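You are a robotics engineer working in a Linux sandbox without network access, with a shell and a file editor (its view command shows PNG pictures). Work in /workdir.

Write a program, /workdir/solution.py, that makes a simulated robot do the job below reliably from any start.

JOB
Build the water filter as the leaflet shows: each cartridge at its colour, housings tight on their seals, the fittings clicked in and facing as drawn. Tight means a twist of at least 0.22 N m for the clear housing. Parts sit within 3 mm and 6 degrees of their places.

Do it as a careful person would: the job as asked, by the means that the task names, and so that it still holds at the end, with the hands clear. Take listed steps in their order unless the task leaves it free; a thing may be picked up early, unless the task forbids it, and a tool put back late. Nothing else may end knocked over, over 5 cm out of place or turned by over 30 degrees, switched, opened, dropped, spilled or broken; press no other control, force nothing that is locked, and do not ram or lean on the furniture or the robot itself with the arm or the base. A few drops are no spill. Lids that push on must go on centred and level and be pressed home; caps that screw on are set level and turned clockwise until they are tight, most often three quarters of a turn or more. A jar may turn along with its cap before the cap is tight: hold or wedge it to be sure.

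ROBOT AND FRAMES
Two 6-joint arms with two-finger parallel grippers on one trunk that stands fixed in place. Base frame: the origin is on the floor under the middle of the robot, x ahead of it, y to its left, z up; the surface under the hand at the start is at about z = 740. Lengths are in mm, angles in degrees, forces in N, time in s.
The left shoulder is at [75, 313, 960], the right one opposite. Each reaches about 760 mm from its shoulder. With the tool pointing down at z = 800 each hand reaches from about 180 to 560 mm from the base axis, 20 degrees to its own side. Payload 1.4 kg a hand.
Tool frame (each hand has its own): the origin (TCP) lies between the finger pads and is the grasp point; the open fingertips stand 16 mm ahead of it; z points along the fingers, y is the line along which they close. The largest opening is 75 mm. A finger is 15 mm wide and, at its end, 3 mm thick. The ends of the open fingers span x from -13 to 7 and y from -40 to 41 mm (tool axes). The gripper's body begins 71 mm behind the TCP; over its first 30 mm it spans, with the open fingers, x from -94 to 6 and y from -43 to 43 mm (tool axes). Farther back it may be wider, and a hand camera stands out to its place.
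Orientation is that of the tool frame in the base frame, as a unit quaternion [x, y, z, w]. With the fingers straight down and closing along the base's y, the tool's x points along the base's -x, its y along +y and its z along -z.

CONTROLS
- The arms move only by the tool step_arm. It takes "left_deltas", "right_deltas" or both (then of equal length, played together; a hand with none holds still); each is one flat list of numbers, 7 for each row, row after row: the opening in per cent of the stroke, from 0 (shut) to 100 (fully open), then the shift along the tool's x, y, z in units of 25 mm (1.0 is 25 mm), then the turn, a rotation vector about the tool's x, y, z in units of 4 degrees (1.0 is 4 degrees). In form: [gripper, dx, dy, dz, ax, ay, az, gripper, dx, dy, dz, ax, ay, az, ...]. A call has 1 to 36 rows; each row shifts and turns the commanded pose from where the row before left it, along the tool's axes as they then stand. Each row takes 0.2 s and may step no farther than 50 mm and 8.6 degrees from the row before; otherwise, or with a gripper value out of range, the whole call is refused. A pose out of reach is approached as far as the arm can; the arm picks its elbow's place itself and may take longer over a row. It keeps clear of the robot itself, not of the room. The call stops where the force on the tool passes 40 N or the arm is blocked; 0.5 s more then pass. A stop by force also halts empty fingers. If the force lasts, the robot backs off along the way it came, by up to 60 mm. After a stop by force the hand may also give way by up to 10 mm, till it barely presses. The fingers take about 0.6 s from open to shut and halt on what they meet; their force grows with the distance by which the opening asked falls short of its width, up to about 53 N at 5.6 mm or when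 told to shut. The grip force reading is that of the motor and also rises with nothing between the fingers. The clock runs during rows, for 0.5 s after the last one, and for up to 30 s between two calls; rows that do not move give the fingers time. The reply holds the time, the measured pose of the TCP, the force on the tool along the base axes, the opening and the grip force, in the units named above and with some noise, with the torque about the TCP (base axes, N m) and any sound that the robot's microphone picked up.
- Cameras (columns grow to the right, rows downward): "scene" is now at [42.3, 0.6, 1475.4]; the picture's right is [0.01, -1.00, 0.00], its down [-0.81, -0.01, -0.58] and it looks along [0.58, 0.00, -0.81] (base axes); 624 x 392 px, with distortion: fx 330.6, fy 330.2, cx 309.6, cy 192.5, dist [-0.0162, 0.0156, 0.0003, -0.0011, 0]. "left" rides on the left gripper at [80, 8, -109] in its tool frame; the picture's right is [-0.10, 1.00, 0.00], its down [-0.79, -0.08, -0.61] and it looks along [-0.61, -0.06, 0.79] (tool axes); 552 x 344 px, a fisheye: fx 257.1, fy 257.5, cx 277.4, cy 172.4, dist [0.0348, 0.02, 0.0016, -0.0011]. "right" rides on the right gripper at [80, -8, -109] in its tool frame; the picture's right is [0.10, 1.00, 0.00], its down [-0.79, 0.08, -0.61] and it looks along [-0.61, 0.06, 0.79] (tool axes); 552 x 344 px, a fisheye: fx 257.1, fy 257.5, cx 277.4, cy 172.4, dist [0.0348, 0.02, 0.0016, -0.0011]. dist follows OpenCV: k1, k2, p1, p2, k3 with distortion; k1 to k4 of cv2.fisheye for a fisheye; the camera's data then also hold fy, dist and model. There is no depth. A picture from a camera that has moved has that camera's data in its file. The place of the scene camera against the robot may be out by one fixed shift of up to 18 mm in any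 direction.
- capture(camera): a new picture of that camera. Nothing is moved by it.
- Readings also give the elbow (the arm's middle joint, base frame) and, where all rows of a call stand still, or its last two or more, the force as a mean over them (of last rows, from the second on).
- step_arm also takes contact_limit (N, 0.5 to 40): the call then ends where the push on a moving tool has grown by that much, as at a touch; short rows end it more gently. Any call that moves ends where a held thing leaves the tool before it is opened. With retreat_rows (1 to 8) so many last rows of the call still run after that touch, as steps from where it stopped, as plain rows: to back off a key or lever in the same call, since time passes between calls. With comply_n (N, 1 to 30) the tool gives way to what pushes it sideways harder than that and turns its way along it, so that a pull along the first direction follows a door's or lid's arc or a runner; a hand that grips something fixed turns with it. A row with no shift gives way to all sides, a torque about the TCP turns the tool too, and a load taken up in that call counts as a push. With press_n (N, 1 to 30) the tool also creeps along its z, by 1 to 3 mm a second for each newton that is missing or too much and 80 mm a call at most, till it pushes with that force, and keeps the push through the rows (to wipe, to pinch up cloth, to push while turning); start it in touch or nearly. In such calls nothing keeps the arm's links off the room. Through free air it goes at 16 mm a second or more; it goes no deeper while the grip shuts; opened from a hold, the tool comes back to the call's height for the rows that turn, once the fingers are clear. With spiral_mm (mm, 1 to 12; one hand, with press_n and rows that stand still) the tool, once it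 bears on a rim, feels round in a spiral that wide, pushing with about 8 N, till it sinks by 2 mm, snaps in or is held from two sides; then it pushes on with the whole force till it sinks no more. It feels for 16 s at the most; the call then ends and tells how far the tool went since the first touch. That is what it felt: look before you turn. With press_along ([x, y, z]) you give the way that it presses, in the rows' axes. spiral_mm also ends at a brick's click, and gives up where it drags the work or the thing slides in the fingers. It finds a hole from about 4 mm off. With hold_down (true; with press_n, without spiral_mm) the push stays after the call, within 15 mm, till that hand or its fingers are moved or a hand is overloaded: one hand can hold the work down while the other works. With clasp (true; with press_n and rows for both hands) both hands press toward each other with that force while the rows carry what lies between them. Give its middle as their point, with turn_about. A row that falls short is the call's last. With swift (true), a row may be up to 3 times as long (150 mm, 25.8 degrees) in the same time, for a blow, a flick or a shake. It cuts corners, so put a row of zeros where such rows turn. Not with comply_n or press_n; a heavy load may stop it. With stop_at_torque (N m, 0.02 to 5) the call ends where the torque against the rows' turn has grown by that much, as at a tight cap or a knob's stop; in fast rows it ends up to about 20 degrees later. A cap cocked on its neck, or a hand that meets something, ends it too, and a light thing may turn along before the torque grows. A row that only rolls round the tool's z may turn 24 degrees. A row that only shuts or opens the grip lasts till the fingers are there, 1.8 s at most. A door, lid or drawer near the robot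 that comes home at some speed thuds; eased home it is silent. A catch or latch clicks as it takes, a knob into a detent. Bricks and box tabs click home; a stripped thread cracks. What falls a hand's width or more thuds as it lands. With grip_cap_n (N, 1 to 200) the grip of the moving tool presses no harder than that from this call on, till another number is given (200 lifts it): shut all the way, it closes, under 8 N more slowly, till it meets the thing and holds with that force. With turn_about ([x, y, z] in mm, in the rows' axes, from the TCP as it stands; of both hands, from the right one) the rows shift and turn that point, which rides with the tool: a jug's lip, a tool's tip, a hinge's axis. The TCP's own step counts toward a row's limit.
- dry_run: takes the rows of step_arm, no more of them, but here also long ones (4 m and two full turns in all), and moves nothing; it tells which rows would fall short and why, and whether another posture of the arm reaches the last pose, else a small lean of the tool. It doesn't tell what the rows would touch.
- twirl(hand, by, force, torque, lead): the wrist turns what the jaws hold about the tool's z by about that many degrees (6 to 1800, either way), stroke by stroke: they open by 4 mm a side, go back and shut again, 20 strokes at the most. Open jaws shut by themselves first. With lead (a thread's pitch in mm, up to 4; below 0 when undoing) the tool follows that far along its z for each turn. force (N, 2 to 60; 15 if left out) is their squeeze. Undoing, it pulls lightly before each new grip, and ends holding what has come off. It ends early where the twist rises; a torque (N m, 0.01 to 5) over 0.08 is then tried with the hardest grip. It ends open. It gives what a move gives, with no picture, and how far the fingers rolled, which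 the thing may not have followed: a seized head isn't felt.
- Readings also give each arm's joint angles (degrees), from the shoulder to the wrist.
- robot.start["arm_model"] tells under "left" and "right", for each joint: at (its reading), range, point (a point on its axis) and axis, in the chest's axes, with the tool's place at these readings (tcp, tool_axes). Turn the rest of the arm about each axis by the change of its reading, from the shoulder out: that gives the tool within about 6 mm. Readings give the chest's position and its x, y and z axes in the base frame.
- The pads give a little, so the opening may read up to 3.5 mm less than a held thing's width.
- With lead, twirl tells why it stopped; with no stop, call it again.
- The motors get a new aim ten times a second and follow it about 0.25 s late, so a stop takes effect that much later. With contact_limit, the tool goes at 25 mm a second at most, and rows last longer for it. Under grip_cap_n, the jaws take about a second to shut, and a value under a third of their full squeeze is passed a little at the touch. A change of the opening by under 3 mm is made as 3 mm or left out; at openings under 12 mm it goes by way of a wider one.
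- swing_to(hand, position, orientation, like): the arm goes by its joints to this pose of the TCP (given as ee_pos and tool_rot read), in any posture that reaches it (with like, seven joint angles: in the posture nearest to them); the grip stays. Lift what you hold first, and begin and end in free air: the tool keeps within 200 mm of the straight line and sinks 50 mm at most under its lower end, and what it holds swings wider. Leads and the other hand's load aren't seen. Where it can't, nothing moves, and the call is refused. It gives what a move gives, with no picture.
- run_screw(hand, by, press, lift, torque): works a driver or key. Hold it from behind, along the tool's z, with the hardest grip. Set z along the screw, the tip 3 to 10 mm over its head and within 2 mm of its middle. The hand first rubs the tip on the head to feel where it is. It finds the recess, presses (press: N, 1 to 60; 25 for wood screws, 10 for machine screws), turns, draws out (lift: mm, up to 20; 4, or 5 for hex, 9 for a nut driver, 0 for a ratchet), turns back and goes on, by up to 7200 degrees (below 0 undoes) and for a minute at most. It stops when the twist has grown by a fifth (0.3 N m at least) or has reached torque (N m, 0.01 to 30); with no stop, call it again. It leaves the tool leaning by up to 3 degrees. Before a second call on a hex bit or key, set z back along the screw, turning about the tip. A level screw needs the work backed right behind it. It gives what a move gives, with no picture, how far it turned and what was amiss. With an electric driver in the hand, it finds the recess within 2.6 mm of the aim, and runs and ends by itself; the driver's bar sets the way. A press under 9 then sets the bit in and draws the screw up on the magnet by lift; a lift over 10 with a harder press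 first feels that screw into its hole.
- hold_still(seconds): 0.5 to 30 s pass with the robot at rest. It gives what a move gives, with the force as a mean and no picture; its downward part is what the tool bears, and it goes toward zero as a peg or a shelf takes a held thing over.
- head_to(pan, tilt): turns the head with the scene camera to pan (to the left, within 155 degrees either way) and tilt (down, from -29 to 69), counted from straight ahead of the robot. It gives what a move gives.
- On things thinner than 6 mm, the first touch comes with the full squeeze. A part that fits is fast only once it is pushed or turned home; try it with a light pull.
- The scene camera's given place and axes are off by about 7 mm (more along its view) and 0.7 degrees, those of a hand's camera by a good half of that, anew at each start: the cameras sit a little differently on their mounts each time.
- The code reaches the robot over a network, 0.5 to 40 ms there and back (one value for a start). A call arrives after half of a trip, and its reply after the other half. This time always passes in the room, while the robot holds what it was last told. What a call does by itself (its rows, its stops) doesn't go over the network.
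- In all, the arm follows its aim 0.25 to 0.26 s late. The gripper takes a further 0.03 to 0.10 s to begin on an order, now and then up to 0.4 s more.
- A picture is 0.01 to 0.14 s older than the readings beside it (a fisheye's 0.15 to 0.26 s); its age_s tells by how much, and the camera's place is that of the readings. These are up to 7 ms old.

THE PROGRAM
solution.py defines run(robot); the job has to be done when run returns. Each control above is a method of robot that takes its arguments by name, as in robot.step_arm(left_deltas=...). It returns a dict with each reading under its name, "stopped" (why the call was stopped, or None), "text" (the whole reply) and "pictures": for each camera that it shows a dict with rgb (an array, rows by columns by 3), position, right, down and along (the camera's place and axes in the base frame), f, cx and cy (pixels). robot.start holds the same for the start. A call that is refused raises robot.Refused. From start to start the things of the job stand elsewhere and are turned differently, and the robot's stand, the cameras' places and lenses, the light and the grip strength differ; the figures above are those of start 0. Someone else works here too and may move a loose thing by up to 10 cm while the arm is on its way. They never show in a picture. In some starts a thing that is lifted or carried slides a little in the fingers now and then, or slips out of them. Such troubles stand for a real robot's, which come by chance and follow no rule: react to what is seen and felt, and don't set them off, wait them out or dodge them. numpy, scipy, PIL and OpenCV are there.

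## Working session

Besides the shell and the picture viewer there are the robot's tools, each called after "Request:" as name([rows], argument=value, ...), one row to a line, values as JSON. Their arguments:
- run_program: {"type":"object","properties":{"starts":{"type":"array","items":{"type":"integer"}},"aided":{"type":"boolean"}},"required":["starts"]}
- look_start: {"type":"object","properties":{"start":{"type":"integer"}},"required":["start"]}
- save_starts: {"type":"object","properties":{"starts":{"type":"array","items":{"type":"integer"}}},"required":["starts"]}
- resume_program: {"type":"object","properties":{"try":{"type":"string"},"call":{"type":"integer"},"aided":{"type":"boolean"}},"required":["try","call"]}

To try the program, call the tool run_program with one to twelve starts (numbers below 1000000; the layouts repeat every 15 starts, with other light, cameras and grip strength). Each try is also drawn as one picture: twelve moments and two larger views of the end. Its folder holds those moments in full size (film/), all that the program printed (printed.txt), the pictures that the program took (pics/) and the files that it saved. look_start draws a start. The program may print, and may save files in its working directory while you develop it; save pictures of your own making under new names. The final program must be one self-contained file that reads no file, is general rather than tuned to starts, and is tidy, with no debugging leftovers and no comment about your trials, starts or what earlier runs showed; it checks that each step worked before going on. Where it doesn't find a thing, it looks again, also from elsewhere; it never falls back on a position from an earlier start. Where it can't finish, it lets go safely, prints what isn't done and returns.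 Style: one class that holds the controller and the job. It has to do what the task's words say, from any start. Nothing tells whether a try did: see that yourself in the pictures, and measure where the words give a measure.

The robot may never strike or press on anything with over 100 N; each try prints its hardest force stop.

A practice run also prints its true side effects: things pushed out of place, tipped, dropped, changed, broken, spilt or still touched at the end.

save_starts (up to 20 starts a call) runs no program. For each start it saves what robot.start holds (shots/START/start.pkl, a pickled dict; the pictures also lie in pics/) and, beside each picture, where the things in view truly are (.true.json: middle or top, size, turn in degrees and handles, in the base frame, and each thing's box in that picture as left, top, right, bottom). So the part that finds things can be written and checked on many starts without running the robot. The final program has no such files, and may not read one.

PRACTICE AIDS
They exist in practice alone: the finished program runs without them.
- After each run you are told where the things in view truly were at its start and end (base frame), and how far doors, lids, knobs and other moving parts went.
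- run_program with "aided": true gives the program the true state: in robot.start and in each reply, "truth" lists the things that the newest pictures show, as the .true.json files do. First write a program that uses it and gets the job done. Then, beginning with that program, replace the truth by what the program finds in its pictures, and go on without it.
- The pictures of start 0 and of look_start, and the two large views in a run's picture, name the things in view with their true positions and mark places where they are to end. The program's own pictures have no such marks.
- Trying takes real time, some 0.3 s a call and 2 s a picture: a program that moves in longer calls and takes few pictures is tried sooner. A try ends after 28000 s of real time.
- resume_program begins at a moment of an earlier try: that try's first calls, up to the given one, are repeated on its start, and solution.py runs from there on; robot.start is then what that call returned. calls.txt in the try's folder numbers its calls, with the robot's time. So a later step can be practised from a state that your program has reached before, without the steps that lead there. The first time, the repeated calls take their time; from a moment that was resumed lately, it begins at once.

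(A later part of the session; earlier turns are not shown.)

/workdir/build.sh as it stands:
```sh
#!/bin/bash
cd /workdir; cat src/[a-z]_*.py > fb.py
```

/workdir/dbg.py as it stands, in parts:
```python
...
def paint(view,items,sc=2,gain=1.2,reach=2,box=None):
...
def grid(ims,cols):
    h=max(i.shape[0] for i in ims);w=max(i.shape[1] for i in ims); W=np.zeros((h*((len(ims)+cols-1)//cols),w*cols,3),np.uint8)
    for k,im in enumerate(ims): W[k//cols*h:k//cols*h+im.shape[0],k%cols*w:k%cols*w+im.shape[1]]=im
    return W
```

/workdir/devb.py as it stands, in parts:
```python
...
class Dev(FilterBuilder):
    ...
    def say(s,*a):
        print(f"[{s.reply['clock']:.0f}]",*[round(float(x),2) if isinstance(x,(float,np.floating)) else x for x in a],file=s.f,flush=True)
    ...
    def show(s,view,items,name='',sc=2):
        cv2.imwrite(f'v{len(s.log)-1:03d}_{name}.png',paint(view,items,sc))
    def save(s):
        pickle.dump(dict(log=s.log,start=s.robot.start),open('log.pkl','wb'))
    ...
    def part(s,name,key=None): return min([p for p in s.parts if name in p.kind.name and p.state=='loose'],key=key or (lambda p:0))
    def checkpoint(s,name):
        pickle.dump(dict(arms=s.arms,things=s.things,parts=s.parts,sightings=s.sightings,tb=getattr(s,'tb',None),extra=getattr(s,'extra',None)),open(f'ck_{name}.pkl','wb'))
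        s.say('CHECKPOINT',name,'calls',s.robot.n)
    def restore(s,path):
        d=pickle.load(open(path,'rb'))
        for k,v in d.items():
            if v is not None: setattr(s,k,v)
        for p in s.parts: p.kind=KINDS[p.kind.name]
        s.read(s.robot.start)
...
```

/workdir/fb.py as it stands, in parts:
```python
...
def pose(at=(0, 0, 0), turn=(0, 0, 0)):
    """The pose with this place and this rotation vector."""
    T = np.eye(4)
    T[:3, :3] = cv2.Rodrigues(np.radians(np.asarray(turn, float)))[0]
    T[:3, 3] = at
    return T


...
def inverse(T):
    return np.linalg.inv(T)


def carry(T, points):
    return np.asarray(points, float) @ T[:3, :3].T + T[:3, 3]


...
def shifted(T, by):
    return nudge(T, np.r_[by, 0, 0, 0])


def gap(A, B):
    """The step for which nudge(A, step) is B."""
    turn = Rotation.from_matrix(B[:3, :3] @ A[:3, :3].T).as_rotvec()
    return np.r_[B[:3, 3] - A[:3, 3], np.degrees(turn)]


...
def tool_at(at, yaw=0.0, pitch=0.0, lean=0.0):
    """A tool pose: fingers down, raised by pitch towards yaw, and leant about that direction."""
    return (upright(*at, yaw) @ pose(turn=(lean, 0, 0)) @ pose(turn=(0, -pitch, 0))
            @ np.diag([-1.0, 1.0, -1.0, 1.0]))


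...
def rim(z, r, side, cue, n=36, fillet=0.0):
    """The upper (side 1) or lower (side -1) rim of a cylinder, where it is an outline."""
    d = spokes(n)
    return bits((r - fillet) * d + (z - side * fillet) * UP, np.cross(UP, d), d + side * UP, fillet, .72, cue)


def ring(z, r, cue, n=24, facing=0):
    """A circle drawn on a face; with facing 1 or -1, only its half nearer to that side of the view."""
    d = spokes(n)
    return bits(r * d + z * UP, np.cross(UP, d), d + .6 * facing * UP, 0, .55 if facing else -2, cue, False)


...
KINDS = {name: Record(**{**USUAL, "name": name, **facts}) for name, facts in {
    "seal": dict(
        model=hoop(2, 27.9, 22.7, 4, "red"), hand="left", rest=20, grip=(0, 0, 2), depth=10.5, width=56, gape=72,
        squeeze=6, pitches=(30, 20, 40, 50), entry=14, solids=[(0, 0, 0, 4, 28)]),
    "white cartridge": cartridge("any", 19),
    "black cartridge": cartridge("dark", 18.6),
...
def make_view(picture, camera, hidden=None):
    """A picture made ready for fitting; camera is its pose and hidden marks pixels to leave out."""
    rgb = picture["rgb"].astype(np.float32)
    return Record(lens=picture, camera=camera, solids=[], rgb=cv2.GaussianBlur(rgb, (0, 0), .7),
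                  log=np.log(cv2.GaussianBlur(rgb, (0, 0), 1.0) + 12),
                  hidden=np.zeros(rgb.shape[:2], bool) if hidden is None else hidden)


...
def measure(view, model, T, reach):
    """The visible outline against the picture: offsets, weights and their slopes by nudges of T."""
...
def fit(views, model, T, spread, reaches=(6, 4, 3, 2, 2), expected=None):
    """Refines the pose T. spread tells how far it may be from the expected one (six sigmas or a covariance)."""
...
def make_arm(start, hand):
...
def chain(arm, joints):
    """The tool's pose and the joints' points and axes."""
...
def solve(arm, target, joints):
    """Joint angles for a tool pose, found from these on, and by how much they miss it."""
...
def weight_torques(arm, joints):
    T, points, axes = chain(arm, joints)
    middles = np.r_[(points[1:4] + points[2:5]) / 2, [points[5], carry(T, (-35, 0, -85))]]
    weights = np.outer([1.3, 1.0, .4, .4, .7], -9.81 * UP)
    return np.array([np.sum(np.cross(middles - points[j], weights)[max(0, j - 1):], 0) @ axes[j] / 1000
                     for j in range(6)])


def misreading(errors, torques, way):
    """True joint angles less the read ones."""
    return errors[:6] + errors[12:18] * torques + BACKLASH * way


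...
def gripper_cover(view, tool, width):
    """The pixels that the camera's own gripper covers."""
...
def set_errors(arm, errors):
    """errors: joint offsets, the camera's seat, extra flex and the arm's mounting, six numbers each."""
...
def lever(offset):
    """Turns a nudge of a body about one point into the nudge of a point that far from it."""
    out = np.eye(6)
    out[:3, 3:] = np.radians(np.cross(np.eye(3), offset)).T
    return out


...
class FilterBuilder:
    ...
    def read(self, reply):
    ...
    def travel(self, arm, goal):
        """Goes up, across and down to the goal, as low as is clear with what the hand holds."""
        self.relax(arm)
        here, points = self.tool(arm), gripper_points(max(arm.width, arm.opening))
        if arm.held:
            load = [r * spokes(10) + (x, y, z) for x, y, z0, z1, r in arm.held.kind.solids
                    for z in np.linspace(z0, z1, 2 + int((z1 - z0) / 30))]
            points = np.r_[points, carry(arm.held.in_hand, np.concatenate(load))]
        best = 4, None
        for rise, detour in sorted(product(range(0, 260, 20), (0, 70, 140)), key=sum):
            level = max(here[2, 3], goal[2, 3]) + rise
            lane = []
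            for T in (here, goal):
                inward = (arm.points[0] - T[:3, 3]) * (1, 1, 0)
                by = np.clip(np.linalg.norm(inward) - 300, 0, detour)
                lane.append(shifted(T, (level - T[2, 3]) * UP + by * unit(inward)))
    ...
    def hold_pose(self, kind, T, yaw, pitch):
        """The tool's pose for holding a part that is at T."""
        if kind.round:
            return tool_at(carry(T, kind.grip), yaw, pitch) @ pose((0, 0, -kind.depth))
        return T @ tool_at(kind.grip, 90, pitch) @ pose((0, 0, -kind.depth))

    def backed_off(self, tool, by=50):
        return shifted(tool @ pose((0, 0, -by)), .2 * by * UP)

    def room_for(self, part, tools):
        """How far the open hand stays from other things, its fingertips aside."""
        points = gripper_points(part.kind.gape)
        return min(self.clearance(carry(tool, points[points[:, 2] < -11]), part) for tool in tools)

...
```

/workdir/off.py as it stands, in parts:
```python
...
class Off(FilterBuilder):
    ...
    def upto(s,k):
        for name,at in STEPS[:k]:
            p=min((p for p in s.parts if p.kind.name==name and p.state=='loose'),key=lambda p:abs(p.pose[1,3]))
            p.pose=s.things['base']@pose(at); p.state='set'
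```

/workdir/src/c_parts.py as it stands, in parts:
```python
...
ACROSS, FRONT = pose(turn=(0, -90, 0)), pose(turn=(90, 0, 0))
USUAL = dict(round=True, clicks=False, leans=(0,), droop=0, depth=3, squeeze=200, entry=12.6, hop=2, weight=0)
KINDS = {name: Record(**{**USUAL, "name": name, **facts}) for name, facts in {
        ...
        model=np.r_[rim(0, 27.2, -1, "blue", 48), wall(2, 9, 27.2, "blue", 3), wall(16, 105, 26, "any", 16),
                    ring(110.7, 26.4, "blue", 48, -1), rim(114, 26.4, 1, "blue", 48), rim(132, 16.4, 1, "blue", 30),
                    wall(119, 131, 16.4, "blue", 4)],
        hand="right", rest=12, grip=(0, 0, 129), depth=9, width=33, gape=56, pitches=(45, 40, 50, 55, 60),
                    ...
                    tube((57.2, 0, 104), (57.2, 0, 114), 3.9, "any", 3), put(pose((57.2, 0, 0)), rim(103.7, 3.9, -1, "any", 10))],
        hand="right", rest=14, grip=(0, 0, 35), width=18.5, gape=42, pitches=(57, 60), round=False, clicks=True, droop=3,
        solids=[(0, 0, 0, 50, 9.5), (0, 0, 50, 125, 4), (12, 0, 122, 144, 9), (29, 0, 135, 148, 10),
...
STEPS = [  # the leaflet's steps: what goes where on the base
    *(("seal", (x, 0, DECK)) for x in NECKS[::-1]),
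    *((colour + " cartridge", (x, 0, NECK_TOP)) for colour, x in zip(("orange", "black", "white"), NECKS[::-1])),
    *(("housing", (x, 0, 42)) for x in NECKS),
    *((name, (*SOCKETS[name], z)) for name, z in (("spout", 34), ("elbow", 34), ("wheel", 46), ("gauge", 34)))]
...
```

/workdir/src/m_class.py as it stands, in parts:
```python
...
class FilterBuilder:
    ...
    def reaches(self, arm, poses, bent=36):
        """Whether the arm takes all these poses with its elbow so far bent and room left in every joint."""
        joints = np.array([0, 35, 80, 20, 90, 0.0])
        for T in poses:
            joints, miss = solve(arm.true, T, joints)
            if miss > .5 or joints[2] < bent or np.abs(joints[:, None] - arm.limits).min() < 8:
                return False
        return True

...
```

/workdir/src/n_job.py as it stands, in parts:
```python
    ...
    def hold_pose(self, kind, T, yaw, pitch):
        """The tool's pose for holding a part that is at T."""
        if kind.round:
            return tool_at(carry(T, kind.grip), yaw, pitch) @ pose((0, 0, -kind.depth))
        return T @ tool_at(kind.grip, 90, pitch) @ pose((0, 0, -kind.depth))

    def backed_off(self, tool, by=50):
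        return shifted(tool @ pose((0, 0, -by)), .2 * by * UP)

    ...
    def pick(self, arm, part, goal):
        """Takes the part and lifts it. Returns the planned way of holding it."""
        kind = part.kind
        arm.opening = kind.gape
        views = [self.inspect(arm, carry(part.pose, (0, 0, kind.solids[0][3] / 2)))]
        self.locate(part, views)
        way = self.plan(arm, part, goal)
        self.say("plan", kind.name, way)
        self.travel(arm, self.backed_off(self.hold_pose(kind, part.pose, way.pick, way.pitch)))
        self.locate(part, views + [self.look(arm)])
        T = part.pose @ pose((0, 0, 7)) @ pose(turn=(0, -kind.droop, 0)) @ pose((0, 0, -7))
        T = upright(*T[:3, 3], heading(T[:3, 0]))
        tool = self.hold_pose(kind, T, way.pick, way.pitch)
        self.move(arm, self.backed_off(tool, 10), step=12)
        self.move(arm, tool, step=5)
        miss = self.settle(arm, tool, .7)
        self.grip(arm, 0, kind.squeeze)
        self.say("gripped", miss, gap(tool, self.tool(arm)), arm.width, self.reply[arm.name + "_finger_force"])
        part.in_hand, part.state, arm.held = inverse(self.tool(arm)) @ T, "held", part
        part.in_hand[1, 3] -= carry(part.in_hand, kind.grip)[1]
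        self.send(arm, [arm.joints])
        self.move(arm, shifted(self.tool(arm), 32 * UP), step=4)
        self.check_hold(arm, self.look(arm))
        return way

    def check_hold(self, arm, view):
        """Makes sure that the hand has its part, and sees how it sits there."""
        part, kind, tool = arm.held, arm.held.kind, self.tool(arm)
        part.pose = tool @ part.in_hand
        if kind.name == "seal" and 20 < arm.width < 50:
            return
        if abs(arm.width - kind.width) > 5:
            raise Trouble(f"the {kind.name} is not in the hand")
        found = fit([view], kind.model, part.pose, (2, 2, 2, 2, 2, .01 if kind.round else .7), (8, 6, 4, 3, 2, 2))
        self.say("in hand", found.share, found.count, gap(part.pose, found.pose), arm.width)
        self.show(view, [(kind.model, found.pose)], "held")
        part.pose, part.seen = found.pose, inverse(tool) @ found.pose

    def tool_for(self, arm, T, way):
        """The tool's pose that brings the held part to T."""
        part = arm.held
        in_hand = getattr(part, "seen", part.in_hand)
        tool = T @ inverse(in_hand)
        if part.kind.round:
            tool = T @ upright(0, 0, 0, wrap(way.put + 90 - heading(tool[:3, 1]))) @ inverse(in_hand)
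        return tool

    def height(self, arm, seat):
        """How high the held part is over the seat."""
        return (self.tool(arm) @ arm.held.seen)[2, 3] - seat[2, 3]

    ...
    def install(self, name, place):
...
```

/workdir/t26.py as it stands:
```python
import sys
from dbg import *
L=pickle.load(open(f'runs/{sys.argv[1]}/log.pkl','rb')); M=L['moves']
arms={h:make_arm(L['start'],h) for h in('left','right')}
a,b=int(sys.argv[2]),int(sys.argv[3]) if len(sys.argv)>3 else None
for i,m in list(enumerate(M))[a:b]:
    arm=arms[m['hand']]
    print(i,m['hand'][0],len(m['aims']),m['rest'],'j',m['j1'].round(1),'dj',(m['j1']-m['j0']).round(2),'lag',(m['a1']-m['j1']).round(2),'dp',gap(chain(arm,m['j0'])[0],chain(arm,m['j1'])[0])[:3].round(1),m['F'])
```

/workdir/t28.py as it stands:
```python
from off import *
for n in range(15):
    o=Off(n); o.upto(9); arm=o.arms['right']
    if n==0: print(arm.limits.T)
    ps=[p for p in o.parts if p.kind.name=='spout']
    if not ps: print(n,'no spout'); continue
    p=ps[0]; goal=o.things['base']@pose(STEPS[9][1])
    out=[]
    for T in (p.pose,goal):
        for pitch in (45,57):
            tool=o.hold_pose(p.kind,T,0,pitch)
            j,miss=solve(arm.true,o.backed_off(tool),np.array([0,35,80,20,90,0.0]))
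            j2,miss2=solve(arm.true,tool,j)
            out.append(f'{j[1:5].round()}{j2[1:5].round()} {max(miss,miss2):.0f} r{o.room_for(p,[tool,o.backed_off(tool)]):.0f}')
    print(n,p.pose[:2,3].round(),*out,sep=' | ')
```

View /workdir/tmp/m.png

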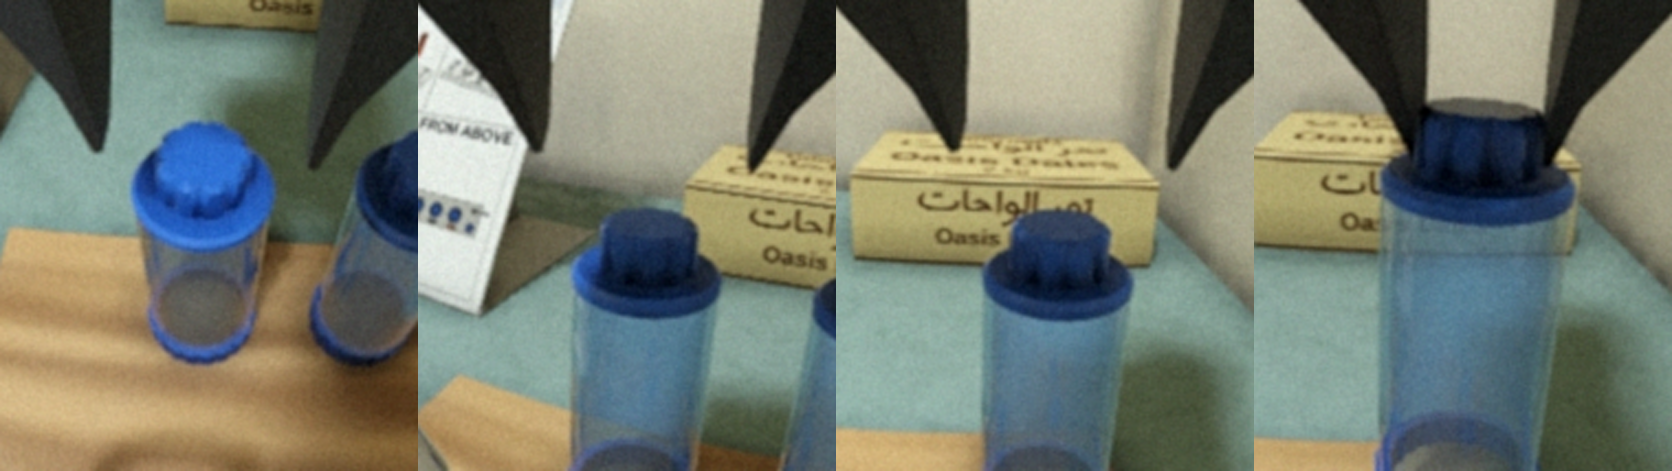

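```bash
cd /workdir && cat >> dbg.py <<'E'
def logview(L,i):
    e=L['log'][i]; h=e['cam']; arm=make_arm(L['start'],h); a=e['arms'][h]
    arm.joints,arm.way,arm.width=a['joints'],a['way'],a['width']; set_errors(arm,a['errors'])
    tool=chain(arm.true,arm.joints+misreading(arm.errors,weight_torques(arm,arm.joints),arm.way))[0]
    v=make_view(e['pic'],tool@arm.seat); v.hidden=gripper_cover(v,tool,arm.width); v.tool=tool; v.truth=e['truth']; v.arm=arm
    return v
E
cat > t29.py <<'E'
from dbg import *
import off
L=pickle.load(open('runs/031_start7/log.pkl','rb'))
ck=pickle.load(open('runs/029_start7/ck_6.pkl','rb'))
K=KINDS['housing']
for i,j,y in ((0,1,-341),(6,7,-425)):
    T=[p.pose for p in ck['parts'] if p.kind.name=='housing' and abs(p.pose[1,3]-y)<20][0]
    vs=[logview(L,i),logview(L,j)]
    T=fit(vs,K.model,T,(3,3,1.5,.01,.01,.01),(4,3,2,2)).pose; print(T[:3,3])
    for v in vs:
        for nm,mk in (('collar',lambda z:ring(z,27,'ungreen',48,1)),('knob near',lambda z:ring(z,16,'any',30,-1)),('cap low',lambda z:ring(z,26.4,'blue',48,-1))):
            zs={'collar':(9,11,13),'knob near':(131,133),'cap low':(110.7,)}[nm]
            o=[]
            for z in zs:
                m=measure(v,mk(z),T,3)
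                if m.weight.sum()>1: o.append(f'z{z}: n{len(m.weight)} w{m.weight.mean():.2f} dz{np.sum(m.weight*m.offset*m.slopes[:,2])/np.sum(m.weight*m.slopes[:,2]**2):.2f}')
            print(nm,o)
E
python3 t29.py
```

```text
[ 523.58 -349.22  756.14]
collar ['z9: n48 w0.20 dz11.49', 'z11: n48 w0.28 dz11.19', 'z13: n48 w0.37 dz9.73']
knob near ['z131: n19 w0.79 dz-2.62', 'z133: n19 w0.68 dz-4.41']
cap low ['z110.7: n31 w1.00 dz0.61']
collar ['z9: n15 w0.14 dz-1.86', 'z11: n16 w0.12 dz-3.78', 'z13: n18 w0.06 dz3.32']
knob near ['z131: n16 w0.77 dz1.64', 'z133: n16 w0.76 dz-0.13']
cap low ['z110.7: n26 w1.00 dz0.11']
[ 519.33 -433.29  756.48]
collar ['z9: n48 w0.29 dz4.97', 'z11: n48 w0.36 dz8.12', 'z13: n48 w0.34 dz5.59']
knob near ['z131: n19 w0.79 dz-2.35', 'z133: n19 w0.64 dz-3.48']
cap low ['z110.7: n30 w1.00 dz1.17']
collar ['z9: n13 w0.08 dz-0.80']
knob near ['z131: n16 w0.74 dz1.04', 'z133: n16 w0.78 dz0.12']
cap low ['z110.7: n25 w1.00 dz0.09']
```

```bash
cd /workdir && python3 - <<'E'
p='src/c_parts.py'; s=open(p).read()
s=s.replace('''grip=(0, 0, 35), width=18.5, gape=42, pitches=(57, 60), round=False, clicks=True, droop=3,''','''grip=(0, 0, 62), depth=5, width=7.8, gape=30, pitches=(45, 48), turn=8, round=False, clicks=True, droop=3,''')
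s=s.replace("leans=(0,), droop=0","turn=0, droop=0")
s=s.replace('''rim(132, 16.4, 1, "blue", 30),
''','''rim(132, 16.4, 1, "blue", 30), ring(132.8, 16, "any", 30, -1),
''')
open(p,'w').write(s)
p='src/n_job.py'; s=open(p).read()
s=s.replace("T @ tool_at(kind.grip, 90, pitch)","T @ tool_at(kind.grip, 90 + kind.turn, pitch)")
a=s.index("        found = fit([view], kind.model, part.pose, (2, 2, 2, 2, 2"); b=s.index("    def tool_for")
s=s[:a]+'''        grip = carry(part.pose, kind.grip)
        play = lever(part.pose[:3, 3] - grip) @ np.kron(np.eye(2), tool[:3, :3]) * (1.5, .6, 1.5, .7, 1, .7)
        found = fit([view], kind.model, part.pose, play @ play.T, (4, 3, 2, 2))
        self.say("in hand", found.share, found.count, gap(part.pose, found.pose), arm.width)
        self.show(view, [(kind.model, found.pose)], "held")
        part.pose, part.in_hand = found.pose, inverse(tool) @ found.pose

'''+s[b:]
s=s.replace('in_hand = getattr(part, "seen", part.in_hand)','in_hand = part.in_hand').replace('arm.held.seen','arm.held.in_hand').replace('part.seen','part.in_hand')
open(p,'w').write(s)
E
./build.sh; python3 t28.py | sed 's/\.//g; s/  */ /g' | cut -d'|' -f1,2,3,5 | head -8
cat > solution.py <<'E'
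import sys; sys.path.insert(0,'/workdir')
from devb import *
def run(robot):
    d=Dev(robot); d.restore('/workdir/runs/031_start7/ck_8.pkl'); d.robot.n=658
    try:
        for i,(name,at) in enumerate(STEPS):
            if i<9: continue
            d.install(name,pose(at)); d.checkpoint(f'{i}')
    except Exception: d.say(traceback.format_exc())
    finally: d.save()
E
```

```text
[[-148 -88 2 -88 2 -118]
 [ 173 118 175 88 178 118]]
0 | [ 410 -232] | [ -7 150 -6 97][ 10 147 -21 96] 0 r71 | [ 28 101 6 91][40 94 2 91] 0 r10 
1 | [ 400 -299] | [-10 152 -3 74][ 8 150 -20 76] 0 r71 | [ 20 113 3 98][ 32 108 -3 97] 0 r10 
2 | [ 390 -272] | [-14 155 -5 86][ 5 153 -22 87] 0 r71 | [ 16 117 9 115][ 27 114 -0 113] 0 r10 
3 | [ 393 -280] | [-14 155 -5 89][ 6 153 -22 89] 0 r71 | [ 11 125 2 104][ 24 121 -7 103] 0 r10 
4 | [ 410 -302] | [ -8 151 -5 79][ 9 148 -20 80] 0 r71 | [ 22 111 5 103][ 34 105 -1 102] 0 r10 
5 | [ 409 -272] | [ -9 152 -6 88][ 9 149 -22 89] 0 r71 | [ 24 109 4 95][ 35 102 -2 95] 0 r10 
```

Request:
resume_program(try="031_start7", call=658, aided=true)

```text
start 7: the program ran to its end; ended at 978 s after 19 calls; force stops 0; side effects: none; picture: runs/032_start7/film.png
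truly, at the start (base frame, mm): filter base middle [513.0, 5.0, 770.0], turned -84.0 degrees; red seal middle [355.0, 423.0, 762.0], turned -87.0 degrees; sediment cartridge middle [543.0, 349.0, 802.0], turned -87.0 degrees; red seal middle [360.0, 340.0, 762.0], turned -87.0 degrees; carbon cartridge middle [548.0, 265.0, 802.0], turned -87.0 degrees; red seal middle [364.0, 256.0, 762.0], turned -87.0 degrees; mineral cartridge middle [539.0, 433.0, 802.0], turned -87.0 degrees; clear housing middle [535.0, -257.0, 819.0], turned -92.0 degrees; clear housing middle [532.0, -341.0, 819.0], turned -92.0 degrees; clear housing middle [529.0, -425.0, 819.0], turned -92.0 degrees; inlet elbow middle [448.0, 403.0, 776.0], turned -87.0 degrees; pressure gauge middle [454.0, 294.0, 787.0], turned -87.0 degrees; swan-neck spout middle [413.0, -306.0, 827.0], turned -92.0 degrees; tap wheel middle [409.0, -407.0, 764.0], turned -92.0 degrees; housing board middle [472.0, -339.0, 754.0], turned -92.0 degrees; cartridge board middle [451.0, 344.0, 754.0], turned -87.0 degrees
truly, at the end (base frame, mm): filter base middle [513.0, 5.0, 770.0], turned -85.0 degrees; red seal middle [505.0, 89.0, 774.0], turned -135.0 degrees; sediment cartridge middle [505.0, 89.0, 836.0], turned -120.0 degrees; red seal middle [513.0, 4.0, 774.0], turned -129.0 degrees; carbon cartridge middle [513.0, 4.0, 836.0], turned -115.0 degrees; red seal middle [521.0, -80.0, 774.0], turned -118.0 degrees; mineral cartridge middle [521.0, -80.0, 836.0], turned -142.0 degrees; clear housing middle [505.0, 89.0, 843.0], turned -47.0 degrees; clear housing middle [513.0, 5.0, 843.0], turned -66.0 degrees; clear housing middle [521.0, -80.0, 843.0], turned -59.0 degrees; inlet elbow middle [448.0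, 403.0, 776.0], turned -87.0 degrees; pressure gauge middle [454.0, 294.0, 787.0], turned -87.0 degrees; swan-neck spout middle [441.0, -298.0, 827.0], turned -80.0 degrees; tap wheel middle [425.0, -399.0, 765.0], turned -94.0 degrees; housing board middle [490.0, -334.0, 754.0], turned -94.0 degrees; cartridge board middle [452.0, 344.0, 754.0], turned -87.0 degrees
```

```bash
cd /workdir && cat $(ls -d runs/* | tail -1)/out.txt | grep -v regrip | cut -c1-220
```

```text
[962] locate spout 0.53 [-4.5  -1.22 -0.09 -0.52  0.17  2.75]
[962] plan spout namespace(cost=np.float64(0.9345512330422279), pitch=45, pick=np.float64(2.704168202660561), put=np.float64(15.902076864310214))
[967] locate spout 0.61 [ 6.88  2.41 -0.56  0.26  0.38  6.36]
[974] gripped 0.67 [-3.67  1.02 -0.79  0.5   0.57  0.23] 0.0 41.4
[978] Traceback (most recent call last):
  File "solution.py", line 8, in run
    d.install(name,pose(at)); d.checkpoint(f'{i}')
    ~~~~~~~~~^^^^^^^^^^^^^^^
  File "/workdir/fb.py", line 1147, in install
    way = self.pick(arm, part, self.things["base"] @ place)
  File "/workdir/fb.py", line 984, in pick
    self.check_hold(arm, self.look(arm))
    ~~~~~~~~~~~~~~~^^^^^^^^^^^^^^^^^^^^^
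  File "/workdir/fb.py", line 994, in check_hold
    raise Trouble(f"the {kind.name} is not in the hand")
fb.Trouble: the spout is not in the hand
```

```bash
cd /workdir && ls runs/032_start7/film runs/032_start7/pics && python3 - <<'E'
from dbg import *
import glob
L=pickle.load(open('runs/032_start7/log.pkl','rb'))
ims=[cv2.resize(cv2.imread(f),None,fx=.7,fy=.7,interpolation=cv2.INTER_AREA) for f in sorted(glob.glob('runs/032_start7/v*.png'))]
ims.append(cv2.resize(paint(logview(L,2),[]),None,fx=.7,fy=.7,interpolation=cv2.INTER_AREA))
f=sorted(glob.glob('runs/032_start7/film/*'))
im=cv2.imread(f[-3]); ims.append(cv2.resize(im[60:260,280:600],None,fx=2.4,fy=2.4))
cv2.imwrite('tmp/m.png',grid(ims,2))
for e in L['log']: print([(t['name'],t['centre'],t['yaw'],t['tilt']) for t in e['truth'] if 'spout' in t['name'] or 'housing board' in t['name']])
E
python3 t26.py 032_start7 0 | cut -c1-210
```

```text
runs/032_start7/film:
00_550s.png
01_579s.png
02_617s.png
03_649s.png
04_684s.png
05_728s.png
06_767s.png
07_807s.png
08_850s.png
09_895s.png
10_945s.png
11_978s.png

runs/032_start7/pics:
721_right.json
721_right.png
725_right.json
725_right.png
730_right.json
730_right.png
740_right.json
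740_right.png
[('swan-neck spout', [413.0, -306.0, 827.0], -92.0, 3), ('housing board', [472.0, -339.0, 754.0], -92.0, 0)]
[('swan-neck spout', [413.0, -306.0, 827.0], -92.0, 3), ('housing board', [472.0, -339.0, 754.0], -92.0, 0)]
[('swan-neck spout', [441.0, -298.0, 827.0], -80.0, 2), ('housing board', [490.0, -334.0, 754.0], -94.0, 0)]
0 r 12 0 j [ 2.5 21.5 82.7 73.  88.6 -0.8] dj [-18.91  -8.31   9.8   24.9   14.31  24.4 ] lag [-0.22 -0.65  0.6   0.23  0.62  0.55] dp [-105.8 -184.1   -3.9] [1.6, -0.4, 0.1]
1 r 0 1 j [ 2.5 21.5 82.7 73.  88.6 -0.8] dj [0. 0. 0. 0. 0. 0.] lag [-0.22 -0.65  0.6   0.23  0.62  0.55] dp [0. 0. 0.] [1.1, -0.2, 0.4]
2 r 10 0 j [ -2.6 -22.5 134.9  20.7  79.9  -4.9] dj [ -5.14 -44.04  52.08 -52.18  -8.48  -4.11] lag [-0.43 -0.47  0.54 -0.79 -0.82 -0.48] dp [-23.   -7.7  10.5] [0.8, 0.4, 0.1]
3 r 5 0 j [ -2.7 -11.8 152.5  -7.5  79.8  -5. ] dj [ -0.09  10.73  17.67 -28.16  -0.1   -0.1 ] lag [ 0.01  1.18  0.29 -0.97 -0.58 -0.4 ] dp [  -1.6   -0.2 -100.1] [-0.6, 0.8, 0.7]
4 r 0 1 j [ -2.7 -11.8 152.5  -7.4  79.8  -5. ] dj [ 0.03  0.01 -0.03  0.08 -0.01  0.  ] lag [-0.02  1.17  0.32 -1.05 -0.56 -0.4 ] dp [-0.1  0.2 -0.1] [0.2, 0.7, 0.5]
5 r 5 0 j [ -1.2   4.9 149.2 -20.6  78.5 -10.2] dj [  1.47  16.7   -3.31 -13.2   -1.29  -5.2 ] lag [ 0.61  0.93 -0.82 -0.24 -0.69 -0.2 ] dp [ 35.4   7.1 -38.1] [-5.1, -0.8, 2.0]
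6 r 3 0 j [ -0.3   8.2 148.4 -24.2  79.  -10. ] dj [ 0.93  3.28 -0.82 -3.61  0.48  0.2 ] lag [ 0.4   1.13 -0.83  0.61 -0.41  0.41] dp [10.2  4.3 -5.7] [-2.9, -1.0, 1.6]
7 r 1 1 j [ -0.2   8.1 148.4 -23.9  78.7  -9.8] dj [ 0.09 -0.06 -0.02  0.29 -0.29  0.2 ] lag [ 0.11  0.63 -0.39  0.92 -0.86  0.53] dp [-0.8  1.5 -0.2] [-0.2, -0.2, 1.1]
8 r 1 1 j [ -0.2   8.1 148.3 -23.7  78.4  -9.7] dj [-0.01  0.01 -0.02  0.24 -0.3   0.1 ] lag [ 0.07  0.31 -0.18  1.19 -0.95  0.57] dp [-0.8  0.8 -0.5] [-0.7, 0.5, -0.8]
9 r 1 1 j [ -0.3   8.1 148.3 -23.3  77.9  -9.7] dj [-0.09 -0.   -0.01  0.4  -0.5   0.  ] lag [ 0.13  0.16 -0.08  1.08 -0.57  0.61] dp [-1.4  0.9 -0.8] [-0.9, 0.1, 1.0]
10 r 0 2 j [ -0.2   8.2 148.3 -22.4  77.9  -9.6] dj [ 0.08  0.01 -0.    0.9   0.01  0.1 ] lag [ 0.05  0.15 -0.08  0.19 -0.58  0.51] dp [-3.1  0.5 -2.3] [-0.6, -0.1, 0.3]
11 r 1 0 j [ -0.3   8.1 148.3 -22.4  77.9  -9.6] dj [-0.09 -0.01 -0.01 -0.   -0.01  0.  ] lag [ 0.09  0.01  0.01  0.    0.01 -0.  ] dp [ 0.1 -0.5  0.1] [0.2, -0.2, -1.1]
12 r 8 0 j [ -0.5   0.9 145.3 -11.7  77.9  -9.7] dj [-0.21 -7.2  -3.02 10.68  0.01 -0.1 ] lag [ 0.07 -0.62 -0.43 -0.13 -0.16 -0.02] dp [-1.4 -1.4 31.8] [0.2, 0.3, -2.8]
13 r 0 1 j [ -0.5   1.  145.3 -11.8  77.9  -9.7] dj [ 0.01  0.03  0.03 -0.08 -0.    0.  ] lag [ 0.06 -0.65 -0.46 -0.05 -0.15 -0.02] dp [ 0.   0.1 -0.1] [0.0, 0.3, -0.7]
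```

View /workdir/tmp/m.png

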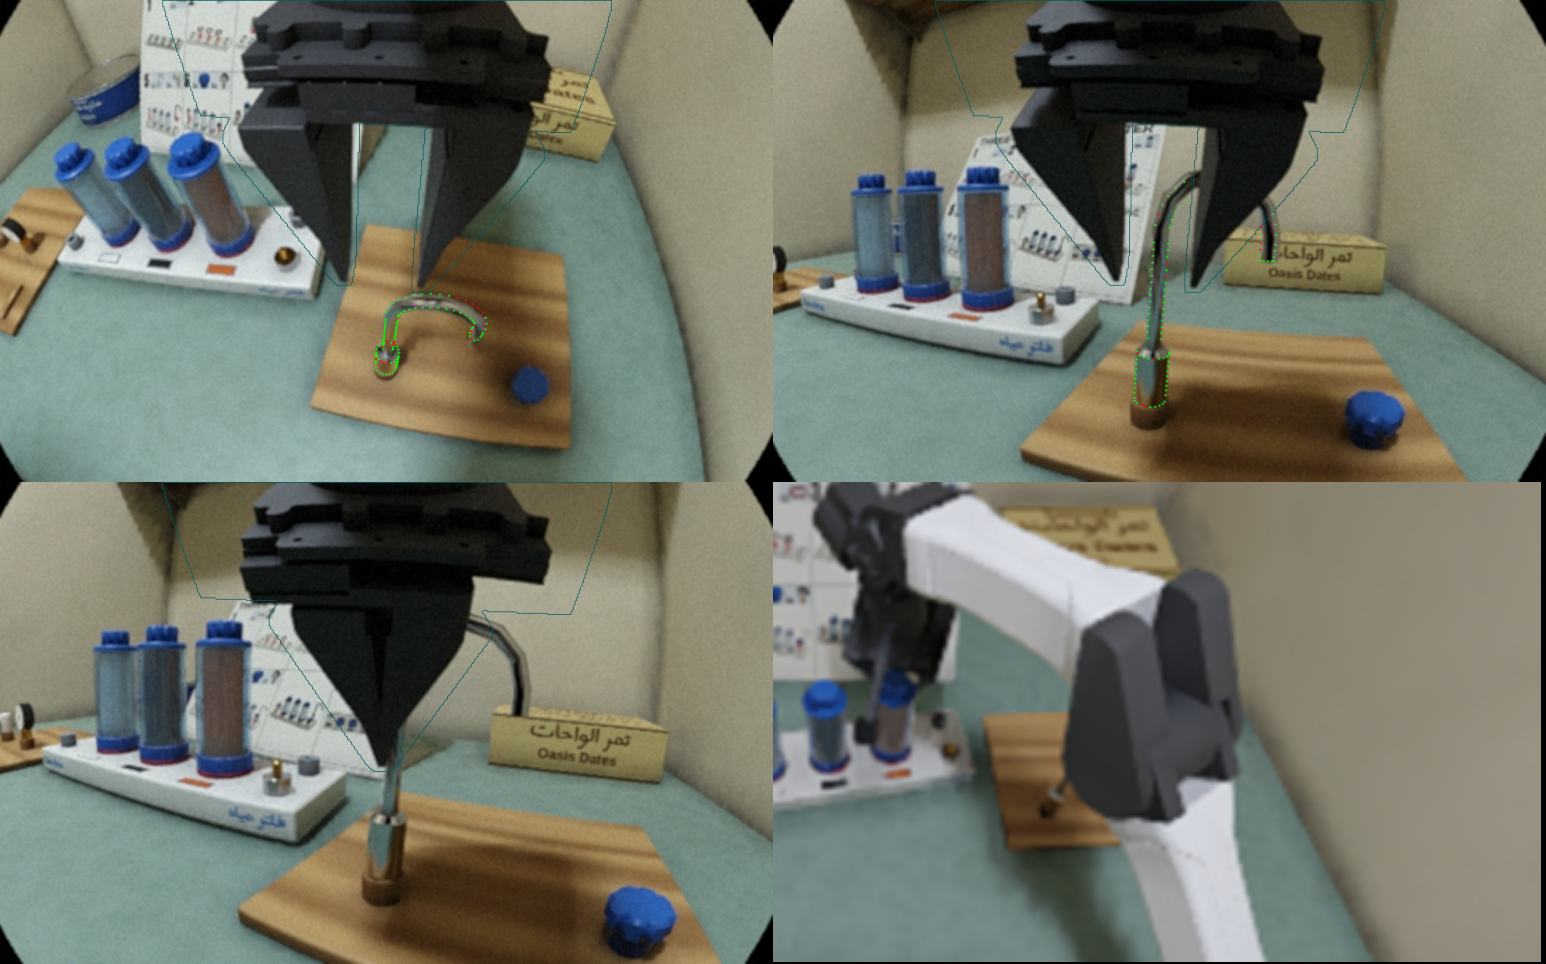

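```bash
cd /workdir && cat > t30.py <<'E'
from off import *
from scipy.spatial import ConvexHull
K=KINDS['spout']
a=np.radians(np.linspace(180,0,30)); line=np.r_[np.c_[28.6+28.6*np.cos(a),0*a,114.7+28.6*np.sin(a)],[(57.2,0,z) for z in (104,109)]]
corners=np.array([[-6.3,0,14],[6.6,0,15],[6.6,2.6,15],[6.6,7.4,-12],[7,23,-50],[7,29,-58],[-40,25,-58],[-60,2,-55],[-6.3,3,14],[-30,20,-45],[7,0,-71],[-60,0,-71],[-60,25,-71],[7,29,-71]])
def selfroom(tool,w):
    P=carry(inverse(tool),line); best=1e9
    for C in (corners+(0,w/2,0),corners*(1,-1,1)-(0,w/2,0),np.array(list(product((-94,6),(-43,43),(-71,-101))))):
        E=ConvexHull(C).equations; best=min(best,(P@E[:,:3].T+E[:,3]).max(1).min()-3.9)
    return best
offs=[Off(n) for n in (0,2,3,8,11,13)]
for o in offs: o.upto(9)
for z,w,gape in ((30,18.5,36),(37,18.5,36),(56,7.8,26)):
  for pitch in (45,50,55,60):
    for turn in (0,8,14):
        K.grip,K.turn,K.depth,K.gape=(0,0,z),turn,7,gape
        tool=offs[0].hold_pose(K,np.eye(4),0,pitch)
        sr=min(selfroom(tool,gape),selfroom(tool,w))
        j3=[];r1=[];r2=[]
        for o in offs:
            arm=o.arms['right']; p=[p for p in o.parts if p.kind.name=='spout'][0]; goal=o.things['base']@pose(STEPS[9][1])
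            t=o.hold_pose(K,p.pose,0,pitch); j3.append(solve(arm.true,o.backed_off(t),np.array([0,35,80,20,90,0.0]))[0][2]); r1.append(o.room_for(p,[t]))
            t=o.hold_pose(K,goal,0,pitch); r2.append(o.room_for(p,[t@pose((0,0,-k)) for k in range(0,50,8)]+[shifted(t,k*UP) for k in range(0,50,8)]))
        if sr>0: print(z,pitch,turn,'self %.1f j3 %.0f room %.0f %.1f'%(sr,max(j3),min(r1),min(r2)))
E
python3 t30.py
```

```text
30 50 0 self 1.3 j3 166 room 36 3.4
30 55 0 self 9.1 j3 171 room 23 4.5
30 55 8 self 5.5 j3 172 room 23 9.6
30 55 14 self 2.5 j3 172 room 23 14.3
30 60 0 self 17.5 j3 175 room 11 5.1
30 60 8 self 13.6 j3 175 room 11 11.8
30 60 14 self 10.3 j3 175 room 11 16.4
37 50 0 self 5.8 j3 165 room 43 3.4
37 50 8 self 2.5 j3 165 room 43 8.3
37 55 0 self 9.9 j3 171 room 30 4.5
37 55 8 self 9.6 j3 171 room 30 9.6
37 55 14 self 6.5 j3 171 room 30 14.3
37 60 0 self 16.1 j3 175 room 18 5.1
37 60 8 self 16.1 j3 175 room 18 11.8
37 60 14 self 13.8 j3 175 room 18 17.4
56 50 0 self 1.1 j3 163 room 62 8.4
56 50 8 self 1.0 j3 163 room 62 14.0
56 50 14 self 0.8 j3 163 room 62 17.1
56 55 0 self 4.1 j3 168 room 49 8.3
56 55 8 self 4.1 j3 169 room 49 14.6
56 55 14 self 4.1 j3 169 room 49 18.9
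56 60 0 self 8.9 j3 174 room 37 10.0
56 60 8 self 8.9 j3 174 room 37 16.4
56 60 14 self 8.9 j3 174 room 37 21.6
```

```bash
cd /workdir && python3 - <<'E'
p='src/c_parts.py'; s=open(p).read()
s=s.replace('''grip=(0, 0, 62), depth=5, width=7.8, gape=30, pitches=(45, 48), turn=8,''','''grip=(0, 0, 37), depth=7, width=18.5, gape=36, pitches=(55, 52), turn=8,''')
open(p,'w').write(s)
p='src/n_job.py'; s=open(p).read()
s=s.replace("def backed_off(self, tool, by=50)","def backed_off(self, tool, by=44)")
open(p,'w').write(s)
p='src/m_class.py'; s=open(p).read()
s=s.replace("np.abs(joints[:, None] - arm.limits).min() < 8","np.abs(joints[:, None] - arm.limits).min() < 4")
open(p,'w').write(s)
E
./build.sh
```

```text
(no output)
```

Request:
resume_program(try="031_start7", call=658, aided=true)

```text
start 7: the program ran to its end; ended at 998 s after 37 calls; force stops 0; side effects: wf spout is still touched; picture: runs/033_start7/film.png
truly, at the start (base frame, mm): filter base middle [513.0, 5.0, 770.0], turned -84.0 degrees; red seal middle [355.0, 423.0, 762.0], turned -87.0 degrees; sediment cartridge middle [543.0, 349.0, 802.0], turned -87.0 degrees; red seal middle [360.0, 340.0, 762.0], turned -87.0 degrees; carbon cartridge middle [548.0, 265.0, 802.0], turned -87.0 degrees; red seal middle [364.0, 256.0, 762.0], turned -87.0 degrees; mineral cartridge middle [539.0, 433.0, 802.0], turned -87.0 degrees; clear housing middle [535.0, -257.0, 819.0], turned -92.0 degrees; clear housing middle [532.0, -341.0, 819.0], turned -92.0 degrees; clear housing middle [529.0, -425.0, 819.0], turned -92.0 degrees; inlet elbow middle [448.0, 403.0, 776.0], turned -87.0 degrees; pressure gauge middle [454.0, 294.0, 787.0], turned -87.0 degrees; swan-neck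 spout middle [413.0, -306.0, 827.0], turned -92.0 degrees; tap wheel middle [409.0, -407.0, 764.0], turned -92.0 degrees; housing board middle [472.0, -339.0, 754.0], turned -92.0 degrees; cartridge board middle [451.0, 344.0, 754.0], turned -87.0 degrees
truly, at the end (base frame, mm): filter base middle [513.0, 5.0, 770.0], turned -85.0 degrees; red seal middle [505.0, 89.0, 774.0], turned -135.0 degrees; sediment cartridge middle [505.0, 89.0, 836.0], turned -120.0 degrees; red seal middle [513.0, 4.0, 774.0], turned -129.0 degrees; carbon cartridge middle [513.0, 4.0, 836.0], turned -115.0 degrees; red seal middle [521.0, -80.0, 774.0], turned -118.0 degrees; mineral cartridge middle [521.0, -80.0, 836.0], turned -142.0 degrees; clear housing middle [505.0, 89.0, 843.0], turned -47.0 degrees; clear housing middle [513.0, 5.0, 843.0], turned -66.0 degrees; clear housing middle [521.0, -80.0, 843.0], turned -59.0 degrees; inlet elbow middle [448.0, 403.0, 776.0], turned -87.0 degrees; pressure gauge middle [454.0, 294.0, 787.0], turned -87.0 degrees; swan-neck spout middle [569.0, -176.0, 850.0], turned -71.0 degrees; tap wheel middle [404.0, -406.0, 765.0], turned -90.0 degrees; housing board middle [461.0, -336.0, 754.0], turned -90.0 degrees; filter leaflet middle [776.0, 7.0, 873.0], turned -96.0 degrees
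```

```bash
cd /workdir && cat $(ls -d runs/* | tail -1)/out.txt | grep -v regrip | cut -c1-220
```

```text
[962] locate spout 0.5 [-3.95 -0.58 -0.8  -0.36  0.08 -0.89]
[962] plan spout namespace(cost=np.float64(3.7278479985685955), pitch=55, pick=np.float64(2.8061256870648577), put=np.float64(15.902076864310214))
[968] locate spout 0.62 [ 5.84  0.27  3.24 -0.14  0.44  2.76]
[976] gripped 0.55 [0.17 0.31 0.77 0.16 0.3  0.09] 17.7 53.8
[979] in hand 0.68 38 [ 0.4   0.22  1.8   0.35  0.19 -0.01] 17.7
[985] in hand 0.73 37 [ 0.79 -0.08  0.26 -0.25 -0.11  0.  ] 17.7
[985] base 0.63 103 [ 0.04 -1.84  1.07 -0.13 -0.04 -0.22]
[990] over (0, 0) 0.39 4.84 [([184.2, 40.1, 124.0], 2, 15)]
[993] down 0 -9.2 [-0.4 -0.5  1.5] [([185.2, 40.0, 111.0], 2, 14)]
[994] seated 1.61 [-2.5 -1.5  4.9] [([185.2, 40.0, 110.0], 2, 14)]
[996] push 8 [-0.76 -0.06 -1.52 -0.13  0.43  0.02] [1.22 0.44 4.76] [([185.2, 40.0, 110.0], 2, 14)] 
[998] Traceback (most recent call last):
  File "solution.py", line 8, in run
    d.install(name,pose(at)); d.checkpoint(f'{i}')
    ~~~~~~~~~^^^^^^^^^^^^^^^
  File "/workdir/fb.py", line 1156, in install
    self.click_home(arm)
    ~~~~~~~~~~~~~~~^^^^^
  File "/workdir/fb.py", line 1064, in click_home
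    self.follow(arm, [tool], push=force, rest=2)
    ~~~~~~~~~~~^^^^^^^^^^^^^^^^^^^^^^^^^^^^^^^^^
  File "/workdir/fb.py", line 681, in follow
    self.send(arm, aims, rest, **options)
    ~~~~~~~~~^^^^^^^^^^^^^^^^^^^^^^^^^^^^
  File "/workdir/devb.py", line 52, in _send
    try: FilterBuilder.send(s,arm,aims,rest,**o)
         ~~~~~~~~~~~~~~~~~~^^^^^^^^^^^^^^^^^^^^^
  File "/workdir/fb.py", line 663, in send
    raise Stopped(why)
fb.Stopped: stopped in row 3 (right hand): the arm was blocked; the commanded pose is now the measured one
```

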